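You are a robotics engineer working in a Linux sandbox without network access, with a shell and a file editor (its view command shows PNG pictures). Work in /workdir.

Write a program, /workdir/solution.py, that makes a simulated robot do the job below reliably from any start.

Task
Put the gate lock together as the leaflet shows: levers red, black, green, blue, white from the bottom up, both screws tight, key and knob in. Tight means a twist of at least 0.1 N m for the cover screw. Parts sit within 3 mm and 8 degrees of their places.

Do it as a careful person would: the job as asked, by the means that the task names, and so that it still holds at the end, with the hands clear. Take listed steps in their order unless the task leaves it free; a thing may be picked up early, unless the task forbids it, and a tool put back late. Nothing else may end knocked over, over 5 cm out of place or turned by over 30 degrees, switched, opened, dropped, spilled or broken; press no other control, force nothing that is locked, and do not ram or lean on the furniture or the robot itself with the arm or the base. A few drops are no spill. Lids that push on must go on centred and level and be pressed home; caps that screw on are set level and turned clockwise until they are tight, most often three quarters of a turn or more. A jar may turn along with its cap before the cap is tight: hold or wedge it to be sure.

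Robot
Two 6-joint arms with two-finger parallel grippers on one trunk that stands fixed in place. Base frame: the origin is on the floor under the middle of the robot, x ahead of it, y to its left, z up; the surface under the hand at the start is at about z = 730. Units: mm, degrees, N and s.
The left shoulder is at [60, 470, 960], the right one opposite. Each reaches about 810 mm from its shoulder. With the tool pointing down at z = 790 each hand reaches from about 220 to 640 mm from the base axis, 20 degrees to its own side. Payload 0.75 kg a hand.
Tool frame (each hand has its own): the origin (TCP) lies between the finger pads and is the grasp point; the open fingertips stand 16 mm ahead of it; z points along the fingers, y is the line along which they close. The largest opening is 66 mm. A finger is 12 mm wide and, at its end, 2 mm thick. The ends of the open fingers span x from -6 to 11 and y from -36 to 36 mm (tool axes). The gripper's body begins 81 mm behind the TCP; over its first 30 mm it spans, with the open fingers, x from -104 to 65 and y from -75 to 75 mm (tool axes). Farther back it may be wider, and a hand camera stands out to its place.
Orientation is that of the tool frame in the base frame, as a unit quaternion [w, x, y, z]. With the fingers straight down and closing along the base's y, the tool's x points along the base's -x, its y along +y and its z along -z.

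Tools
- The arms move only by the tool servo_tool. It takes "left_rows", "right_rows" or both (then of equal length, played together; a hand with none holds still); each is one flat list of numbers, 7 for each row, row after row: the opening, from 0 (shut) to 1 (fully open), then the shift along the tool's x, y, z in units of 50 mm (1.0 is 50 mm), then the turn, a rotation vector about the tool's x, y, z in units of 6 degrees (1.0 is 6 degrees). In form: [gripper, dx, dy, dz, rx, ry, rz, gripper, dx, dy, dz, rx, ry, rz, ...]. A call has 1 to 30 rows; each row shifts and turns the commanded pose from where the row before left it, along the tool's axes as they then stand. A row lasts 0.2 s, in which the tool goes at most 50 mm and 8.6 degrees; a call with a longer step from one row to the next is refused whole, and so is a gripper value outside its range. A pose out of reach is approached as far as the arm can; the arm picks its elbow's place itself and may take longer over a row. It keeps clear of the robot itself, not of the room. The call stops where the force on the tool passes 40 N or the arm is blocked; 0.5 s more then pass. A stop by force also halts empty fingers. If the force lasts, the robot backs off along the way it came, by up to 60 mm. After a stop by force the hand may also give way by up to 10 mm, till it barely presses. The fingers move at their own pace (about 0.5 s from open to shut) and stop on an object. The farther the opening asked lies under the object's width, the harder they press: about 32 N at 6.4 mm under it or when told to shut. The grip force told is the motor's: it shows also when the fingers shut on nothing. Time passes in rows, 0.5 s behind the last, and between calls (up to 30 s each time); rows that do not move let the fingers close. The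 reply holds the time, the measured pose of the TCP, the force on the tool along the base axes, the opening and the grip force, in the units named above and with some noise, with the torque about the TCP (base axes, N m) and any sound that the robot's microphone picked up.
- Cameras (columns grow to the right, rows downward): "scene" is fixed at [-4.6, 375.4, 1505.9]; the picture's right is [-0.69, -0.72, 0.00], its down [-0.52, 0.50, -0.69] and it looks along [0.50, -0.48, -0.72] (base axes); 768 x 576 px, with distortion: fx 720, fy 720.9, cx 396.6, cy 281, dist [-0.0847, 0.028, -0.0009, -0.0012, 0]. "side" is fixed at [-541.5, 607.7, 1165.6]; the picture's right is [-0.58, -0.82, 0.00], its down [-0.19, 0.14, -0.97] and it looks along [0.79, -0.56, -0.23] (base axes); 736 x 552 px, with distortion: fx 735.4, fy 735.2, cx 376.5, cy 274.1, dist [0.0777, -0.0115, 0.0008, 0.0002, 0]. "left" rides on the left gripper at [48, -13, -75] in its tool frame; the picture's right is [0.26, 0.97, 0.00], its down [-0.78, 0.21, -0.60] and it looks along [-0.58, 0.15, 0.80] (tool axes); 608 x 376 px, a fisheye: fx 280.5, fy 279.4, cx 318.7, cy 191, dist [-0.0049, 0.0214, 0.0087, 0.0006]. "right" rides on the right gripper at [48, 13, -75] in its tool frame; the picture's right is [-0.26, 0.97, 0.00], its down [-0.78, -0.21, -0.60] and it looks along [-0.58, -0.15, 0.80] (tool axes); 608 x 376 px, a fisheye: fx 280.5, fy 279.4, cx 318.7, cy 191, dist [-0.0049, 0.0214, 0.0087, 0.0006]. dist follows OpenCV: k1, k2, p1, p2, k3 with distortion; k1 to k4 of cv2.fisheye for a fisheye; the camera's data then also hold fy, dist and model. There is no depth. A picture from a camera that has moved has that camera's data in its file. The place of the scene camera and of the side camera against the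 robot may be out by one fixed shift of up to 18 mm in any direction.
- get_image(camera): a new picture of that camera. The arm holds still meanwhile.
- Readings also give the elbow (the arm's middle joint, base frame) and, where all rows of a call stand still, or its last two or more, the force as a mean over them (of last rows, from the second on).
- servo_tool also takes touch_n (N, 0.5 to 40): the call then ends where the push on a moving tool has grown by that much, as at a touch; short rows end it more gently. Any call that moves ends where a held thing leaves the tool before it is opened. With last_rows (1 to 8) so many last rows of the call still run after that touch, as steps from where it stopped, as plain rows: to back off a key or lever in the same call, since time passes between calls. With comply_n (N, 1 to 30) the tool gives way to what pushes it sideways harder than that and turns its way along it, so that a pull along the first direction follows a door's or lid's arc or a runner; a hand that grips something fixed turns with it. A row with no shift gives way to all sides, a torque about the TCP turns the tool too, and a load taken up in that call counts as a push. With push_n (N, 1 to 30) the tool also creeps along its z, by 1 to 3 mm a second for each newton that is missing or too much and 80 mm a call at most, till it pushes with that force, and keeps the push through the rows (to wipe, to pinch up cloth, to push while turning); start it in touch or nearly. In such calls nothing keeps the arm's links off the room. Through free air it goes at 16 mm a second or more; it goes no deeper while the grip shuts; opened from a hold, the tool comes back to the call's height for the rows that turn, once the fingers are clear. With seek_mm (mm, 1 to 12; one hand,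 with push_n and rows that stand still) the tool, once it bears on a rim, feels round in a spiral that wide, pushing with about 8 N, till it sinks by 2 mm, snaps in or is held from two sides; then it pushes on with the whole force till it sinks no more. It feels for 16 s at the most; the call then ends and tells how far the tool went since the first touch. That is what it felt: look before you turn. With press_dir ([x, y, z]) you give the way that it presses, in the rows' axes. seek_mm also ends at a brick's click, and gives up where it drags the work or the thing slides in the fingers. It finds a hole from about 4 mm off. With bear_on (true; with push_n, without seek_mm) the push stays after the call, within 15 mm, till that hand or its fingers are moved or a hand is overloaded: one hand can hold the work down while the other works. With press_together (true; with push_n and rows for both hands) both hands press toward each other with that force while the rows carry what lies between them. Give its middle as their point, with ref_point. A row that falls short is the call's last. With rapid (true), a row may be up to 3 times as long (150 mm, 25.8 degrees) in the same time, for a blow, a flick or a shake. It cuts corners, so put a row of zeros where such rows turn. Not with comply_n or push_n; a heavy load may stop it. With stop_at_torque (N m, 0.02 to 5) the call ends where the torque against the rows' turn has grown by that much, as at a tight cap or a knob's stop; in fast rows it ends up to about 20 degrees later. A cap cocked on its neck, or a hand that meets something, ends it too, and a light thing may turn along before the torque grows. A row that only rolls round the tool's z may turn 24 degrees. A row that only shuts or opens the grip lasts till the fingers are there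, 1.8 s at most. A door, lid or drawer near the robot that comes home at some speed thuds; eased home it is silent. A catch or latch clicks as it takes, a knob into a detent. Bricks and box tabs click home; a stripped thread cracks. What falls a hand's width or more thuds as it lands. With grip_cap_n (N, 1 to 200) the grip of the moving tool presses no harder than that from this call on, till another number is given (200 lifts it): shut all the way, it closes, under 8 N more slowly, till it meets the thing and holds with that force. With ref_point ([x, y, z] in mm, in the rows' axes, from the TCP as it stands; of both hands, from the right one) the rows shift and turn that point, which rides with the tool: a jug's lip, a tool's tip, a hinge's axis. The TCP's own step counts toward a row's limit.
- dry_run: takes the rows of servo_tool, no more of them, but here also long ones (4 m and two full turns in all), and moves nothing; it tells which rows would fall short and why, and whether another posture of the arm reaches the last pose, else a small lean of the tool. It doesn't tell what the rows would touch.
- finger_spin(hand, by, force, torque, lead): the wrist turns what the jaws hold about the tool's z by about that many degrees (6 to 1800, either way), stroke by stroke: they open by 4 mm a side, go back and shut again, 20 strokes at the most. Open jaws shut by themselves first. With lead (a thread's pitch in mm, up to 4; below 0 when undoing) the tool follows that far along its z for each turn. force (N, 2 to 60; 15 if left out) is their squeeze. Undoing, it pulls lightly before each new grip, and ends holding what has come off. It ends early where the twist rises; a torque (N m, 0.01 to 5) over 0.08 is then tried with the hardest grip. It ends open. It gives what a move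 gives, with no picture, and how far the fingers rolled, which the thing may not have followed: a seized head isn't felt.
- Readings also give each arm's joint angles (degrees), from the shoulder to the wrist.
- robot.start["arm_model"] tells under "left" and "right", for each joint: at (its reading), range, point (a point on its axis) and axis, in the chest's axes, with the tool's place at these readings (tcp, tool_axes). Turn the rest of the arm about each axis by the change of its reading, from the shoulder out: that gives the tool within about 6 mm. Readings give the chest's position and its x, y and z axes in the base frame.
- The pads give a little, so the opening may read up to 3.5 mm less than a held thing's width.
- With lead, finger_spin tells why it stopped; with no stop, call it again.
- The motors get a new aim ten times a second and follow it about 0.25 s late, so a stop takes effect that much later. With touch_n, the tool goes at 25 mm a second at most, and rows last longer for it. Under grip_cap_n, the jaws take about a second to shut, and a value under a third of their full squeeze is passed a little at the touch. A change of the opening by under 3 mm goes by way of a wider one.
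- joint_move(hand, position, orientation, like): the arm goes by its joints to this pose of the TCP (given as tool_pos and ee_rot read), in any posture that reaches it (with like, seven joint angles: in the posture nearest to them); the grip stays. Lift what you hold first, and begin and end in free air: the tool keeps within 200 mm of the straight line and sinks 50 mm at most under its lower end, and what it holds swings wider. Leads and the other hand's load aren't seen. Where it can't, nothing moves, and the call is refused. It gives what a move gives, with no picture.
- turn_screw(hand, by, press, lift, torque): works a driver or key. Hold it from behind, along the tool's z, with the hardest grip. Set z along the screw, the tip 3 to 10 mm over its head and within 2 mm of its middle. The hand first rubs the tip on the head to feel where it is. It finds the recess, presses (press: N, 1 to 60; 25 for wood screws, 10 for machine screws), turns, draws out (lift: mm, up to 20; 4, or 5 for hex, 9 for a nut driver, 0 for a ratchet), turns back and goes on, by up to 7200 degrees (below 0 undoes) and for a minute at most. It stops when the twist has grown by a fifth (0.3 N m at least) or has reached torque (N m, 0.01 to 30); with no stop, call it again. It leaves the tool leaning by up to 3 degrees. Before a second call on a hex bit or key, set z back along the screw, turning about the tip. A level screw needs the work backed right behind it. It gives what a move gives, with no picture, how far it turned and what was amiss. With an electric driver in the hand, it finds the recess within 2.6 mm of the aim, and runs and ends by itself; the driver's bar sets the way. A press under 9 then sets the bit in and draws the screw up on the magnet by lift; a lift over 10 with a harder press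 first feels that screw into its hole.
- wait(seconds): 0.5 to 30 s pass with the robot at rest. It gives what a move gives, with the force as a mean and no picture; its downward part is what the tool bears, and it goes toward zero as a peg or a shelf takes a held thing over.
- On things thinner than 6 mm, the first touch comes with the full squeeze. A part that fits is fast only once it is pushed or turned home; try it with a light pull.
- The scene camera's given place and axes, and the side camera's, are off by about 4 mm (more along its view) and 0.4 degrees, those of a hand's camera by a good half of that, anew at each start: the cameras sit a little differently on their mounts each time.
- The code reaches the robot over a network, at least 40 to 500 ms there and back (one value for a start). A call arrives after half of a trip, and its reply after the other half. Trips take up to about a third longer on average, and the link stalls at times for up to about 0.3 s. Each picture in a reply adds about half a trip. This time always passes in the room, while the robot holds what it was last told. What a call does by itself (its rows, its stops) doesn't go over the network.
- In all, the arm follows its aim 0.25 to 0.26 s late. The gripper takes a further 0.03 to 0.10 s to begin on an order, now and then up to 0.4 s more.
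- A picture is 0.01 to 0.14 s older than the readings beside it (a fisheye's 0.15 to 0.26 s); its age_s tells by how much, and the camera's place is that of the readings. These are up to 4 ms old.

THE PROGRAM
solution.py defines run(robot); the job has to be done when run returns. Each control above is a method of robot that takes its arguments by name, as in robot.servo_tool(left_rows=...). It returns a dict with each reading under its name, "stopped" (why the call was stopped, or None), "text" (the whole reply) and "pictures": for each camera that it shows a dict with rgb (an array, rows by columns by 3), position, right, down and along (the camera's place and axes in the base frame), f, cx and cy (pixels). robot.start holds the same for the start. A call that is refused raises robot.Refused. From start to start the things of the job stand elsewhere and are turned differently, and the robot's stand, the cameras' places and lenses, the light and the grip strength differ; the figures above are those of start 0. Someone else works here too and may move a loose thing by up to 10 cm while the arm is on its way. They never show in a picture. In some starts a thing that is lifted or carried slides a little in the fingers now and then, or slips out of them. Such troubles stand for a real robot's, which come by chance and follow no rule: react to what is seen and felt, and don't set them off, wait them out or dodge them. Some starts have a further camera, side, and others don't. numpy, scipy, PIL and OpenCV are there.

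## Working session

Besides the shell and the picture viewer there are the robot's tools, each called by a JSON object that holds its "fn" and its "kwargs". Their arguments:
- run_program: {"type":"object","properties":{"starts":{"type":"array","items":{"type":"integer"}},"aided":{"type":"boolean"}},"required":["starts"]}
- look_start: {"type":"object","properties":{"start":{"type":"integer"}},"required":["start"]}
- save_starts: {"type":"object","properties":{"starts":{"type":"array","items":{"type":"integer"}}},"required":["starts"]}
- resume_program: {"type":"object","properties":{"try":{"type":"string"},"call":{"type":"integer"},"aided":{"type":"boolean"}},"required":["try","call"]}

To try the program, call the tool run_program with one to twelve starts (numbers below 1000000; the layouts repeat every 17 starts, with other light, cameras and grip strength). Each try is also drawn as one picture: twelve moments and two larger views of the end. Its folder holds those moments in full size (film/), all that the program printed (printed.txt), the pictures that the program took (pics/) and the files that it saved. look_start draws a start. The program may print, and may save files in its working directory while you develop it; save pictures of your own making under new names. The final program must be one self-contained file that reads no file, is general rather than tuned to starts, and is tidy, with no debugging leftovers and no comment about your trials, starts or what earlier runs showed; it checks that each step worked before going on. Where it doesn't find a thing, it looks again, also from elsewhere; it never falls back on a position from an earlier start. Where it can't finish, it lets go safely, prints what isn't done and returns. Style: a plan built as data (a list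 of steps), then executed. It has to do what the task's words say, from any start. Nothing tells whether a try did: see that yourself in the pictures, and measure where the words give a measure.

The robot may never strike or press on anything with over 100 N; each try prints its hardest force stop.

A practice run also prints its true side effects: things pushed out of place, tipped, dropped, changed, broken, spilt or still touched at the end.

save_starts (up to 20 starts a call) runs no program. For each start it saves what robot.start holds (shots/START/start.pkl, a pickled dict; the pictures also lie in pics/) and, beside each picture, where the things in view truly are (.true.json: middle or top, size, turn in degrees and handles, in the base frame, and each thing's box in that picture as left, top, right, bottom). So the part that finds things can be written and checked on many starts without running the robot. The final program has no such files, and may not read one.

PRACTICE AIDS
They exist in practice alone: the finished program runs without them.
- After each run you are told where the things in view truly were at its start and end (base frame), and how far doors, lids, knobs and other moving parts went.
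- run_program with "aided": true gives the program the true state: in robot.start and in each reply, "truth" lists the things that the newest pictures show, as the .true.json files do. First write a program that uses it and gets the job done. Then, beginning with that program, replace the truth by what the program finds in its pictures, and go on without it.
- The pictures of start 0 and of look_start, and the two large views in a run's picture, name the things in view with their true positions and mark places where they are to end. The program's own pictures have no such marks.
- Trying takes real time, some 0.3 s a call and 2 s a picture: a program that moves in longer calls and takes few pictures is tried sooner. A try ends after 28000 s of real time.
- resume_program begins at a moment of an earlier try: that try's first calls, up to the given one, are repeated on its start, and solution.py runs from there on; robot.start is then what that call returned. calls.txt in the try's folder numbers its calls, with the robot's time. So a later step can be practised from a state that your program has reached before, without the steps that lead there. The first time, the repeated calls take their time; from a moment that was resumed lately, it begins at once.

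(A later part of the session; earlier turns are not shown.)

```bash
cd /workdir; wc -l src/*; ls runs | tail -12; cat src/50_arm.py
```

```text
  153 src/10_geometry.py
  131 src/20_shapes.py
   95 src/25_models.py
  203 src/30_vision.py
  242 src/50_arm.py
   72 src/55_calibration.py
  123 src/60_parts.py
  173 src/65_finding.py
  156 src/70_scene.py
  168 src/75_routes.py
  220 src/80_skills.py
  275 src/90_plan.py
 2011 total
037_start3
037_start5
038_start1
039_start1
040_start1
041_start1
042_start1
043_start17
043_start18
043_start21
043_start31
044_start1


# ---------------------------------------------------------------- the arms

OPENING = 66.0
FINGERTIP = shift(3.8, 0, 16)      # the middle of the fingers' end edges, in the tool's axes
LIFTING_LIMIT = 1.58        # under a greater load the shoulder can hold and lower, but not lift
STILL = np.array([0.04, 0.03, 0.06, 0.06, 0.03, 0.1])      # smaller turns of the joints aren't attempted
# Unknown errors of an arm: joint zeros, give under load, the hand's seat and the shoulder's place.
ERROR_SIGMA = np.r_[1.5, 1.5, 1.5, 3, 3, 3, 0.01, 0.6, 0.6, 1, 1, 0.01, 0.4, 0.4, 0.4, 0.2, 0.2, 0.2, 2, 2, 3]


NO_PAYLOAD = 0.0, (0, 0, 0)


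def joint_twists(hand, q, payload=NO_PAYLOAD):
    """The twist that a degree of each joint gives (6 x 6, base axes), and the load that each bears.

    The payload is a mass in kg and its place in the tool's axes.
    """
    frames = joint_frames(hand, q)
    axes = np.array([f[:3, k] for f, k in zip(frames, JOINT_AXES)])
    places = np.array([f[:3, 3] for f in frames[:6]])
    masses = ((1, 0.35, places[2]), (3, 0.35, places[4]), (5, 0.8, apply(frames[6], (0, 0, -120))),
              (5, payload[0], apply(frames[6], payload[1])))
    levers = sum(mass * (np.arange(6) <= last)[:, None] * (place - places) for last, mass, place in masses)
    load = (levers[:, 0] * axes[:, 1] - levers[:, 1] * axes[:, 0]) / 600
    return np.r_[np.radians(np.cross(places, axes)).T, axes.T], load


class Lag:
    """A Kalman filter for how far the soft joints trail their aim.

    Its state: each joint's friction and sag, and the twist by which the robot's own aim lies off ours.
    """
    FRICTION = np.array([0.15, 0.21, 0.15, 0.11, 0.18, 0.1])
    LOADED_FRICTION = np.array([0.0, 0.57, 0.45, 0.4, 0.45, 0.0])
    SAG = np.array([0.0, 1.25, 0.7, 1.0, 1.0, 0.0])
    JITTER = np.repeat([0.35, 0.12], 3)

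    def __init__(self, hand):
        self.hand, self.payload = hand, NO_PAYLOAD
        self.state = np.r_[np.ones(6), -self.SAG, np.zeros(6)]
        self.covariance = np.diag(np.repeat([0.15, 0.15, 0], 6) ** 2)

    def terms(self, q, direction):
        twists, load = joint_twists(self.hand, q, self.payload)
        friction = direction * (self.FRICTION + self.LOADED_FRICTION * np.abs(load))
        steady = np.linalg.solve(twists.T @ twists + 1e-3 * np.eye(6), twists.T)
        return np.c_[np.diag(friction), np.diag(load), steady]

    def predict(self, q, direction):
        return np.clip(self.terms(q, direction) @ self.state, -5, 5)

    def lose_aim(self, q):
        """The robot's aim is only known to within the joints' friction."""
        spread = joint_twists(self.hand, q)[0] * (0.15, 0.4, 0.3, 0.1, 0.15, 0.1)
        self.covariance[12:], self.covariance[:, 12:] = 0, 0
        self.covariance[12:, 12:] = spread @ spread.T

    def wander(self, pose, sigma):
        spread = adjoint(pose) * sigma
        self.covariance[12:, 12:] += spread @ spread.T

    def learn(self, q, direction, lag):
        """From the joints that were meant to move. Returns the twist by which our aim is to be set right."""
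        terms, lag = self.terms(q, direction)[direction != 0], lag[direction != 0]
        jitter = terms[:, 12:] @ adjoint(forward(self.hand, q)) * self.JITTER
        spread = self.covariance @ terms.T
        gain = spread @ np.linalg.inv(terms @ spread + jitter @ jitter.T + 0.03**2 * np.eye(len(terms)))
        self.state += gain @ np.clip(lag - terms @ self.state, -3, 3)
        self.covariance -= gain @ spread.T
        self.covariance = (self.covariance + self.covariance.T) / 2
        offset, self.state[12:] = self.state[12:].copy(), 0
        return twist(-offset)


class Arm:
    """One arm. Joint angles are as the readings tell them; poses are true ones, after calibration."""

    def __init__(self, robot, hand):
        self.robot, self.hand = robot, hand
        self.errors = np.zeros(len(ERROR_SIGMA))
        self.read(robot.start)
        self.given_mount = inv(forward(hand, self.q)) @ self.camera_pose(robot.start["pictures"][hand])
        self.mount = self.given_mount
        self.opening, self.held, self.held_width, self.as_gripped = OPENING, None, 0, None
        self.table_colour = None
        self.lag = Lag(hand)
        self.guess_aim()
        self.first_picture = Picture(self, robot.start["pictures"][hand])

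    @staticmethod
    def camera_pose(data):
        axes = Rotation.from_matrix(np.array([data["right"], data["down"], data["along"]]).T)
        return frame(axes.as_matrix(), data["position"])

    def read(self, reply):
        """The joint readings are coarse; the tool's position refines them."""
        q = np.delete(reply[self.hand + "_joint angles"], 2) * JOINT_SIGNS[self.hand]
        pose = forward(self.hand, q)
        slopes = (adjoint(shift(*-pose[:3, 3])) @ joint_twists(self.hand, q)[0])[:3]
        misfit = np.array(reply[self.hand + "_tool_pos"]) - pose[:3, 3]
        self.q = q + slopes.T @ np.linalg.solve(slopes @ slopes.T + 2 * np.eye(3), misfit)
        self.width = reply[self.hand + "_width"]
        self.force = np.array(reply[self.hand + "_force"])
        self.twist = -np.dot(reply[self.hand + "_wrist_torque"], pose[:3, 2])
        self.reply = reply

    def look(self):
        data = self.robot.get_image(camera=self.hand)["pictures"][self.hand]
        self.q = inverse(self.hand, self.camera_pose(data) @ inv(self.given_mount))
        return Picture(self, data)

    def true_pose(self, q):
        e = self.errors
        bent = q + e[:6] + e[6:12] * joint_twists(self.hand, q)[1]
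        return shift(*e[18:]) @ forward(self.hand, bent) @ twist(e[12:18])

    def error_twists(self, q):
        """The twist of the tool that each of the errors gives, in base axes."""
        twists, load = joint_twists(self.hand, q)
        return np.c_[twists, twists * load, adjoint(self.true_pose(q)), np.eye(6)[:, :3]]

    @property
    def pose(self):
        return self.true_pose(self.q)

    def joints(self, pose):
        e = self.errors
        bent = inverse(self.hand, shift(*-e[18:]) @ pose @ inv(twist(e[12:18])))
        return bent - e[:6] - e[6:12] * joint_twists(self.hand, bent - e[:6])[1]

    def load(self, pose, payload):
        return joint_twists(self.hand, self.joints(pose), payload)[1][1]

    def offset_to(self, pose):
        return pose[:3, 3] - self.pose[:3, 3]

    def aim_for(self, q):
        return q + self.lag.predict(q, self.direction)

    def guess_aim(self):
        """At the start and after a stop the arm has sunk from its aim until friction holds it."""
        self.direction = np.array([0, 0.9, 0.6, 0, 0, 0])
        self.lag.lose_aim(self.q)
        self.aim = self.aim_for(self.q)

    def row_count(self, start, goal, pace=49):
        step = untwist(inv(forward(self.hand, start)) @ forward(self.hand, goal))
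        return step, max(1, math.ceil(max(np.linalg.norm(step[:3]) / pace, np.linalg.norm(step[3:]) / 8.5)))

    def rows_to(self, aim):
        step, count = self.row_count(self.aim, aim)
        if count > 1:
            return [row for part in np.linspace(self.aim, aim, count + 1)[1:] for row in self.rows_to(part)]
        self.aim = aim
        self.lag.wander(forward(self.hand, aim), np.repeat([math.hypot(0.27, np.linalg.norm(step[:3]) / 90), 0.04], 3))
        return [np.r_[step[:3] / 50, step[3:] / 6]]

    def play(self, rows, **options):
        """Returns why the robot stopped, or None."""
        for k in range(0, len(rows), 30):
            flat = [float(value) for row in rows[k:k + 30] for value in (self.opening / OPENING, *row)]
            self.read(self.robot.servo_tool(**{self.hand + "_rows": flat}, **options))
            if self.reply["stopped"]:
                self.guess_aim()
                return self.reply["stopped"]
        return "the arm didn't follow" if np.abs(self.aim - self.q).max() > 12 else None

    def send(self, aims, rest=0, **options):
        return self.play([row for aim in aims for row in self.rows_to(aim)] + [np.zeros(6)] * rest, **options)

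    def roll(self, degrees, pace=24, **options):
        """Turn only the last joint."""
        count = math.ceil(abs(degrees) / pace)
        self.aim = self.aim + np.eye(6)[5] * degrees
        self.lag.wander(self.pose, np.repeat([0.27, 0.04], 3) * math.sqrt(count))
        return self.play([np.eye(6)[5] * degrees / count / 6] * count, **options)

    def follow(self, path, pace=45, rest=0, free=True):
        """Go through joint angles at pace mm a row, taking up each joint's friction where it turns back.

        A move through free air also teaches how the joints lag.
        """
        q, aims, run = self.q, [], np.zeros(6)
        for goal in path:
            change = goal - q
            self.direction = np.sign(change) * (np.abs(change) > STILL)
            run = np.where(run * change > 0, run, 0) + change
            count = self.row_count(q, goal, pace)[1]
            aims += list(np.linspace(self.aim_for(q), self.aim_for(goal), count + 1)[1:])
            q = goal
        stopped = self.send(aims, rest)
        miss = np.linalg.norm((forward(self.hand, q) - forward(self.hand, self.q))[:3, 3])
        if not stopped and (free or miss < 1.8):
            stuck = (run + self.q - q) * self.direction < 0.03
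            correction = self.lag.learn(self.q, self.direction, self.aim - self.q + 0.08 * stuck * self.direction)
            self.aim = inverse(self.hand, correction @ forward(self.hand, self.aim))
        return stopped

    def line(self, *poses, **options):
        """Move along straight lines through the poses."""
        path, here = [], self.pose
        for pose in poses:
            step = untwist(inv(here) @ pose)
            count = max(1, math.ceil(np.linalg.norm(step[:3]) / 44))
            path += [self.joints(here @ twist(step * k / count)) for k in range(1, count + 1)]
            here = pose
        return self.follow(path, **options)

    def hold(self, thing, width=0):
        self.held, self.held_width, self.as_gripped = thing, width, thing and thing.local
        self.lag.payload = NO_PAYLOAD if thing is None else thing.payload(thing.local)

    def grip(self, opening):
        self.opening = float(np.clip(opening, 0, OPENING))
        return self.send([], rest=1)


class Glide:
    """A way straight down for a point of the tool. A slight tilt fades out on it, so that no joint comes to stick."""
    BRISK = np.array([0.2, 0.3, 0.7, 0.5, 0.7])     # the least turns that the joints follow well
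    RATE, TOP = 0.18, 22                            # degrees of tilt for each mm of height, up to this height

    def __init__(self, arm, goal, pivot=FINGERTIP):
        self.arm, self.pivot = arm, pivot[:3, 3]

        def briskness(tilt):
            self.tilt = tilt
            low, high, top = (arm.joints(self.above(goal, height)) for height in (0, 5, self.TOP))
            change = (low - high)[:5] / self.BRISK
            return min(change[1], *np.abs(change)) + min(0, *top - JOINT_LOW, *JOINT_HIGH - top)

        self.tilt = max(circle(0, 0, self.RATE, 16), key=briskness)

    def above(self, goal, height):
        point, tilt = apply(goal, self.pivot), min(height, self.TOP) * self.tilt
        return shift(*point + height * UP) @ twist(np.r_[0, 0, 0, tilt, 0]) @ shift(*-point) @ goal

    def offset(self, goal):
        return apply(goal, self.pivot) - apply(self.arm.pose, self.pivot)
```

```bash
cd /workdir; cat src/80_skills.py src/90_plan.py
```

```text
# ---------------------------------------------------------------- skills

PARKING = {"left": shift(330, 440, 930) @ DOWN, "right": shift(330, -500, 930) @ DOWN}
# Places (x, y), headings and leans from which the hands' cameras cover the table.
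OVERVIEWS = {
    "left": [(400, 100, 0, 15), (450, 160, 30, 15), (550, 220, 30, 0), (350, 330, 0, 15)],
    "right": [(300, -20, 0, 15), (500, -200, 0, 15), (500, -260, 60, 15), (500, -440, 60, 15), (300, -560, 90, 15)]}


class Hands:
    """Looking, picking and placing, each checked."""

    def __init__(self, robot):
        self.robot = robot
        self.arms = {hand: Arm(robot, hand) for hand in SHOULDERS}
        self.scene = Scene(list(self.arms.values()))
        self.planner = Planner(self.scene)

    @staticmethod
    def check(stopped):
        if stopped:
            raise Setback(stopped)

    def park(self, arm):
        if np.linalg.norm(arm.offset_to(PARKING[arm.hand])) > 60:
            self.check(arm.follow(self.planner.route(arm, PARKING[arm.hand])))

    def travel(self, arm, goal):
        for other in self.scene.arms:
            if other is not arm:
                self.park(other)
        self.check(arm.follow(self.planner.route(arm, goal), rest=1))

    def approach(self, glide, goal, heights):
        """Come down through free air in steps, each making up for what the one before left."""
        for height in heights:
            self.check(glide.arm.line(glide.above(goal, height)))

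    def lower(self, arm, goal):
        """Feel down to the goal in steps so short that a stop takes a few newtons. Returns the height that is left."""
        left, stalls = -arm.offset_to(goal)[2], 0
        while left > 1 and stalls < 2:
            height = max(left - 4.5 - stalls, -0.3 - 2 * stalls)
            self.check(arm.line(raised(goal, height), free=False))
            before, left = left, -arm.offset_to(goal)[2]
            stalls = stalls + 1 if before - left < 1.8 else 0
        return left

    def lift(self, arm, height):
        goal = raised(arm.pose, height)
        self.check(arm.line(raised(arm.pose, 4), goal, pace=20, rest=1, free=arm.held is None))
        if arm.offset_to(goal)[2] > 6:
            self.check(arm.line(goal, pace=20, rest=1))

    # Looking

    def view(self, arm, pose):
        if arm.held is None:
            arm.opening = OPENING
        self.travel(arm, pose)
        return arm.look()

    def overview(self, arm):
        return [self.view(arm, shift(x, y, 960) @ turn("z", yaw) @ turn("y", lean) @ DOWN)
                for x, y, yaw, lean in OVERVIEWS[arm.hand]]

    def views_of(self, point):
        """Pictures of a place, taken one by one by the nearest free hand."""
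        arm = min(self.scene.arms, key=lambda arm: (arm.held is not None, reach(arm.hand, point)))
        return (self.view(arm, pose) for pose in self.planner.viewpoints(arm, point))

    def locate(self, name):
        """A thing, looked for if need be: around where it was, then all over the table, then again from elsewhere."""
        thing, pictures = self.scene.things[name], []
        if thing.pose is not None:
            return thing
        if thing.stand:
            thing.stand.lose()
            self.locate(thing.stand.name)
        if thing.last_seen is not None:
            pictures += self.views_of(thing.last_seen)
            if pictures and self.scene.find(thing, pictures, lambda pose: thing.distance(
                    pose, shift(*thing.last_seen - thing.shape.middle)) < 150):
                return thing
        pictures += [picture for arm in self.scene.arms if arm.held is None for picture in self.overview(arm)]
        if self.scene.find(thing, pictures):
            return thing
        for x, y in itertools.product((340, 600), (250, -50, -350)):
            pictures = pictures[-12:] + list(self.views_of(np.array([x, y, TABLE])))
            if self.scene.find(thing, pictures):
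                return thing
        raise Setback(f"the {name} is nowhere to be seen")

    def expect(self, thing, picture, *slack):
        if not self.scene.see(thing, picture, *slack):
            thing.lose()
            raise Setback(f"the {thing.name} isn't where it was")

    def look_at_held(self, arm):
        picture = arm.look()
        if not self.scene.see_held(arm.held, picture):
            raise Setback(f"the {arm.held.name} doesn't show between the fingers")
        return picture

    # Picking and placing

    def reach_for(self, thing, move):
        """Bring the open fingers around a part."""
        arm, grasp = move.arm, move.grasp
        thing.put(move.start, thing.holder)
        arm.opening = min(grasp.width + (RELEASE if thing.holder else 10), OPENING)
        glide = Glide(arm, thing.pose @ grasp.pose)
        self.travel(arm, glide.above(thing.pose @ grasp.pose, HOVER))
        picture = arm.look()
        self.expect(thing, picture, np.hypot((3, 3, 0.5, 0.5, 0.5, 3), np.divide(thing.wobble, 2)))
        goal = thing.pose @ grasp.pose
        if thing.nearly_round:
            self.scene.see_turn(thing, picture)
            move.grasp = Grasp(inv(thing.pose) @ goal, grasp.width, 0)
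        self.approach(glide, goal, (20, 12, 5))
        if self.lower(arm, goal) > 3:
            self.lift(arm, HOVER)
            raise Setback(f"something holds the fingers off the {thing.name}")

    def take_hold(self, thing, move):
        self.reach_for(thing, move)
        arm, grasp = move.arm, move.grasp
        arm.grip(0)
        if not grips(arm, grasp.width):
            arm.grip(grasp.width + RELEASE)
            self.lift(arm, HOVER)
            raise Setback(f"the fingers missed the {thing.name}")
        thing.holder, thing.local = arm, squared_up(inv(arm.pose) @ thing.pose, grasp)
        thing.landmark = None
        arm.hold(thing, grasp.width)

    def drag(self, arm, step):
        """Slide what the hand holds over the table."""
        goal = shift(*step) @ arm.pose
        self.check(arm.line(goal, pace=5, rest=1, free=False))

    def pick(self, thing, move):
        """A part that is too heavy to lift so far out is first drawn nearer."""
        arm = move.arm
        self.take_hold(thing, move)
        if arm.load(arm.pose, arm.lag.payload) > LIFTING_LIMIT:
            self.drag(arm, self.planner.slide(thing, lambda step: 500 * max(
                LIFTING_LIMIT - 0.03, arm.load(shift(*step) @ arm.pose, arm.lag.payload)), 100))
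        self.lift(arm, 45)
        picture = self.look_at_held(arm)
        if thing.nearly_round:
            self.scene.see_turn(thing, picture)

    def let_go(self, arm, pose, holder=None):
        arm.grip(arm.held_width + RELEASE)
        arm.held.put(pose, holder)
        arm.hold(None)
        self.lift(arm, HOVER)

    def put_down(self, thing, move):
        """Set a part on the table, to take it up anew."""
        arm = move.arm
        glide = Glide(arm, move.goal @ inv(thing.local), thing.local)
        self.travel(arm, glide.above(move.goal @ inv(thing.local), 25))
        self.look_at_held(arm)
        goal = move.goal @ inv(thing.local)
        self.approach(glide, goal, (13, 6))
        if self.lower(arm, goal) > 5:
            raise Setback(f"something lies where the {thing.name} was to be set down")
        self.let_go(arm, level(thing.pose, TABLE))
        thing.home = thing.pose

    def fetch(self, name, goal):
        """Get a part into a hand that can bring it to the goal, by way of the table if need be."""
        for _ in range(6):
            thing = self.locate(name)
            move = self.planner.next_move(thing, goal)
            if move is None:
                self.make_room(thing)
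            elif thing.holder is not move.arm:
                self.pick(thing, move)
            elif move.final:
                return move
            else:
                self.put_down(thing, move)
        raise Setback(f"no grasp brings the {name} to its place")

    def make_room(self, thing):
        if self.planner.first_holds(thing):
            raise Setback(f"the hands can't get at the {thing.name}'s place")
        other = self.planner.blocker(thing)
        move = other and self.planner.move_aside(other, thing.pose)
        if not move:
            thing.lose()
            raise Setback(f"the hands can't get at the {thing.name}")
        self.pick(other, move)
        self.put_down(other, move)

    def recover(self):
        """After a setback: note a part that has slipped out, and come clear of the work."""
        for arm in self.scene.arms:
            if arm.held is not None and not grips(arm, arm.held_width):
                arm.held.lose()
                arm.hold(None)
            if arm.held is None and arm.opening < arm.width:
                arm.grip(arm.width + RELEASE)
            if arm.pose[2, 3] < TABLE + 110:
                arm.line(raised(arm.pose, HOVER), pace=20, rest=1)


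def grips(arm, width):
    return max(width - 4.5, 1.5) < arm.width < width + 2


def squared_up(local, grasp):
    """A part's pose in the hand once the closing fingers have centred it."""
    x, _, z, _, swing, _ = untwist(inv(FINGERTIP) @ local @ grasp.pose @ FINGERTIP)
    return FINGERTIP @ twist(np.array([x, 0, z, 0, swing, 0])) @ inv(grasp.pose @ FINGERTIP)


# ---------------------------------------------------------------- the steps

@dataclass
class Survey:
    """Look over the table, calibrate the cameras and the arms, and find the things."""

    def __str__(self):
        return "find the parts"

    def run(self, hands):
        pictures = [arm.first_picture for arm in hands.scene.arms]
        for arm in hands.scene.arms:
            pictures += hands.overview(arm)
            own = [picture for picture in pictures if picture.arm is arm]
            seat_camera(arm, own)
            for picture in own:
                picture.update()
            arm.table_colour = table_colour(own)
        hands.scene.find_all(pictures)


@dataclass
class Insert:
    """Set a part into its seat, given in the axes of the case or the cover."""
    part: str
    base: str
    seat: np.ndarray
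    entry: float                # how far above the seat it first meets what guides it
    drop: float = 0.0           # how far above the seat it is let go
    exact: float = 0.0          # where nothing guides it along x: how far off it may be let go
    square: float = 0.0         # how far above the seat it meets a square hole
    NUDGES = (0, 0), (0, 0), (0.6, 0), (-0.6, 0), (0, 0.6), (0, -0.6)

    def __str__(self):
        return f"put the {self.part} in"

    def run(self, hands):
        base, thing = hands.locate(self.base), hands.scene.things[self.part]
        move = hands.fetch(self.part, raised(base.pose @ self.seat, self.drop))
        arm, seat = move.arm, inv(base.pose) @ raised(move.goal, -self.drop)

        def hand_at(height, nudge=(0, 0)):
            """The hand's pose when the part is so far above its seat."""
            return base.pose @ shift(*nudge, height) @ seat @ inv(thing.local)

        glide = Glide(arm, hand_at(self.entry), thing.local)
        self.arrive(hands, glide, base, hand_at)
        for nudge in self.NUDGES:
            self.line_up(hands, glide, base, functools.partial(hand_at, self.entry - 2, nudge))
            if self.push_home(hands, arm, hand_at(self.drop, nudge)):
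                break
            hands.lift(arm, arm.offset_to(hand_at(self.entry + 19))[2])
        else:
            raise Setback(f"the {self.part} won't go in")
        self.adjust(hands, glide, base, functools.partial(hand_at, self.drop))
        hands.let_go(arm, base.pose @ seat, base)
        self.confirm(hands, arm, base, thing, seat)
        base.fitted.append(thing)

    def aim(self, hands, arm, base):
        hands.expect(base, hands.look_at_held(arm))

    def arrive(self, hands, glide, base, hand_at):
        hands.travel(glide.arm, glide.above(hand_at(self.entry), 26))
        self.aim(hands, glide.arm, base)

    def line_up(self, hands, glide, base, goal):
        """Glide down to where the part just enters."""
        hands.approach(glide, goal(), [15])
        self.aim(hands, glide.arm, base)
        hands.approach(glide, goal(), (10, 5))
        if np.linalg.norm(glide.offset(goal())[:2]) > 1:
            hands.approach(glide, goal(), (15, 10, 5))
        hands.check(glide.arm.line(goal(), free=False))

    def push_home(self, hands, arm, goal):
        left = hands.lower(arm, goal)
        for degrees in (6, -6, 12, -12, 18, -18, 24, -24, 30, -30, 36, -36, 42, -42) if self.square else ():
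            if abs(left - self.square) > 3:
                break
            turned = swung(goal, (goal @ arm.held.local)[:3, 3], degrees)
            hands.check(arm.line(raised(turned, left + 3), free=False))
            left = hands.lower(arm, turned)
        return left < 2.2

    def adjust(self, hands, glide, base, goal):
        for _ in range(5 if self.exact else 0):
            self.aim(hands, glide.arm, base)
            if abs(glide.offset(goal()) @ base.pose[:3, 0]) < self.exact:
                return
            for height in (11, 7, 3.5, 0):
                hands.check(glide.arm.line(glide.above(goal(), height), free=False))

    def confirm(self, hands, arm, base, thing, seat):
        picture = arm.look()
        hands.expect(base, picture)
        hands.scene.see_seated(thing, picture)
        off = untwist(inv(seat) @ thing.local)
        if np.linalg.norm(off[:3]) > 3 or np.linalg.norm(off[3:5 if len(thing.turns) > 1 else 6]) > 8:
            raise Setback(f"the {self.part} isn't in its place")


@dataclass
class Close(Insert):
    """Set the cover on. It hides the case, which is therefore measured from beside it."""

    def aim(self, hands, arm, base):
        hands.scene.see(base, hands.look_at_held(arm), (0.7, 0.7, 0.1, 0.1, 0.1, 0.2))

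    def arrive(self, hands, glide, base, hand_at):
        hands.travel(glide.arm, hands.planner.peek(glide.arm, hand_at(self.entry + 30), base))
        hands.expect(base, hands.look_at_held(glide.arm))
        hands.travel(glide.arm, glide.above(hand_at(self.entry), 24))

    def confirm(self, hands, arm, case, cover, seat):
        """From now on the cover is what is seen of the lock."""
        hands.expect(cover, arm.look(), (1, 1, 1, 1, 1, 1))
        cover.put(cover.pose)
        case.holder, case.local, case.landmark = cover, inv(seat), None
        cover.rests, cover.wobble, cover.home = (seat,), 0, cover.pose
        cover.landmark = Landmark(level(cover.pose, TABLE + seat[2, 3]))


@dataclass
class DrawNear:
    """Slide the case a little toward a shoulder, so that a hand can stand upright over each screw."""
    holes: tuple
    limit: float = 44

    def __str__(self):
        return "draw the case nearer"

    def run(self, hands):
        case, cover = hands.locate("case"), hands.locate("cover")
        carrier = min(SHOULDERS, key=lambda hand: reach(hand, cover.pose[:3, 3]))

        def cost(step):
            holes = apply(case.pose, [(x, y, 0) for x, y in self.holes]) + step
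            farthest = max(min(reach(hand, hole) for hand in SHOULDERS) for hole in holes)
            return max(farthest, 605) + 0.3 * max(reach(carrier, apply(case.pose, (-18, 32, 0)) + step), 550)

        step = hands.planner.slide(case, cost, self.limit)
        if cost(np.zeros(3)) - cost(step) < 8:
            return
        pull = unit(step) @ case.pose[:3, :3]
        moves = [Move(arm, grasp, case.pose, None, cost - 0.5 * unit(grasp.pose[:2, 3]) @ pull[:2] * 60, True)
                 for (arm, grasp), (cost, _) in hands.planner.holds(case, case.pose).items()]
        if moves:
            move = min(moves, key=lambda move: move.cost)
            hands.take_hold(case, move)
            hands.drag(move.arm, step)
            hands.let_go(move.arm, level(case.pose, TABLE))
            hands.expect(case, move.arm.look(), (4, 4, 0.3, 0.3, 0.3, 6))
            case.landmark = Landmark(level(case.pose, TABLE))


@dataclass
class Tighten:
    """Turn a screw down with the fingers: by long rolls of the wrist, then by short strokes till it is tight."""
    part: str
    THREAD, ROLL, OPEN, TIGHT = 2160, 300, 21, 0.1

    def __str__(self):
        return f"tighten the {self.part}"

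    def run(self, hands):
        cover, screw = hands.locate("cover"), hands.scene.things[self.part]
        hole = (*screw.local[:2, 3], 4)
        arm, lean = hands.planner.stance(apply(cover.pose, hole))

        def stance(roll, aside):
            """The fingertips just over the cover, with the screw so far aside from the wrist's axis."""
            head = apply(cover.pose, hole) + UP * lean / 10
            return (shift(*head) @ turn("z", bearing(arm.hand, head)) @ turn("y", -lean) @ DOWN
                    @ turn("z", roll) @ shift(-aside, 0, -16))

        arm.opening = self.OPEN
        hands.travel(arm, raised(stance(0, 0), 25))
        while screw.turned + self.ROLL < self.THREAD:
            self.pinch(hands, arm, cover, functools.partial(stance, -self.ROLL / 2, 0))
            hands.check(arm.roll(self.ROLL))
            screw.turned += self.ROLL
            self.release(hands, arm)
        tight = 0
        for _ in range(20):
            self.pinch(hands, arm, cover, functools.partial(stance, -20, 2))
            tight += self.stroke(hands, arm) > self.TIGHT
            self.release(hands, arm)
            if tight == 4:
                screw.local = shift(*hole[:2], -16.9)
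                return hands.lift(arm, 25)
        raise Setback(f"the {self.part} doesn't come tight")

    def pinch(self, hands, arm, cover, stance):
        hands.check(arm.roll(arm.joints(stance())[5] - arm.q[5]))
        hands.expect(cover, arm.look())
        glide = Glide(arm, stance())
        hands.approach(glide, stance(), (13, 8.5, 4))
        hands.check(arm.line(stance(), free=False))
        arm.grip(0)
        if not grips(arm, 11):
            raise Setback(f"the fingers missed the {self.part}")

    @staticmethod
    def stroke(hands, arm):
        """Roll on till the screw holds against it. Returns the twist."""
        for degrees in (10, 18, 18, 18, 18):
            hands.check(arm.roll(degrees, pace=5 if degrees == 10 else 18))
            if arm.twist > 0.08:
                break
        return arm.twist

    def release(self, hands, arm):
        arm.grip(self.OPEN)
        hands.check(arm.line(raised(arm.pose, 17)))


@dataclass
class Withdraw:
    """Put down what is still held, and take the hands away."""

    def __str__(self):
        return "take the hands clear"

    def run(self, hands):
        for arm in hands.scene.arms:
            move = arm.held and hands.planner.move_aside(arm.held)
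            if move:
                hands.put_down(arm.held, move)
        for arm in hands.scene.arms:
            hands.park(arm)


# ---------------------------------------------------------------- the plan

SCREW_HOLES = {"first screw": (-68, 43), "second screw": (66, -43)}

PLAN = [
    Survey(),
    Insert("bolt", "case", shift(30.1, -2, 4), 33, exact=0.6),
    Insert("ring", "case", shift(2, -36, 4), 23, drop=5),
    *(Insert(colour + " lever", "case", shift(-40, -2, 8 + 4 * k) @ turn("z", 1), 29 - 4 * k, drop=1.5)
      for k, colour in enumerate(LEVERS)),
    Insert("latch", "case", shift(28.8, 44.8, 4), 25, drop=9, exact=0.8),
    Insert("follower", "case", shift(-18, 32, 4), 4.5),
    DrawNear(tuple(SCREW_HOLES.values())),
    Close("cover", "case", shift(0, 0, 29.4), 8),
    *(step for name, hole in SCREW_HOLES.items()
      for step in (Insert(name, "cover", shift(*hole, -10.4), 13), Tighten(name))),
    Insert("key", "cover", shift(2, -36, -16), 19),
    Insert("knob", "cover", shift(-18, 32, -18), 31, square=17),
]
ATTEMPTS = 5


def carry_out(step, hands):
    for _ in range(ATTEMPTS):
        try:
            step.run(hands)
            return True
        except (Setback, hands.robot.Refused) as setback:
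            print(f"{step}: {setback}")
            hands.recover()
    return False


def run(robot):
    hands = Hands(robot)
    for number, step in enumerate(PLAN):
        if not carry_out(step, hands):
            print("Not done:", "; ".join(map(str, PLAN[number:])))
            break
    carry_out(Withdraw(), hands)
```

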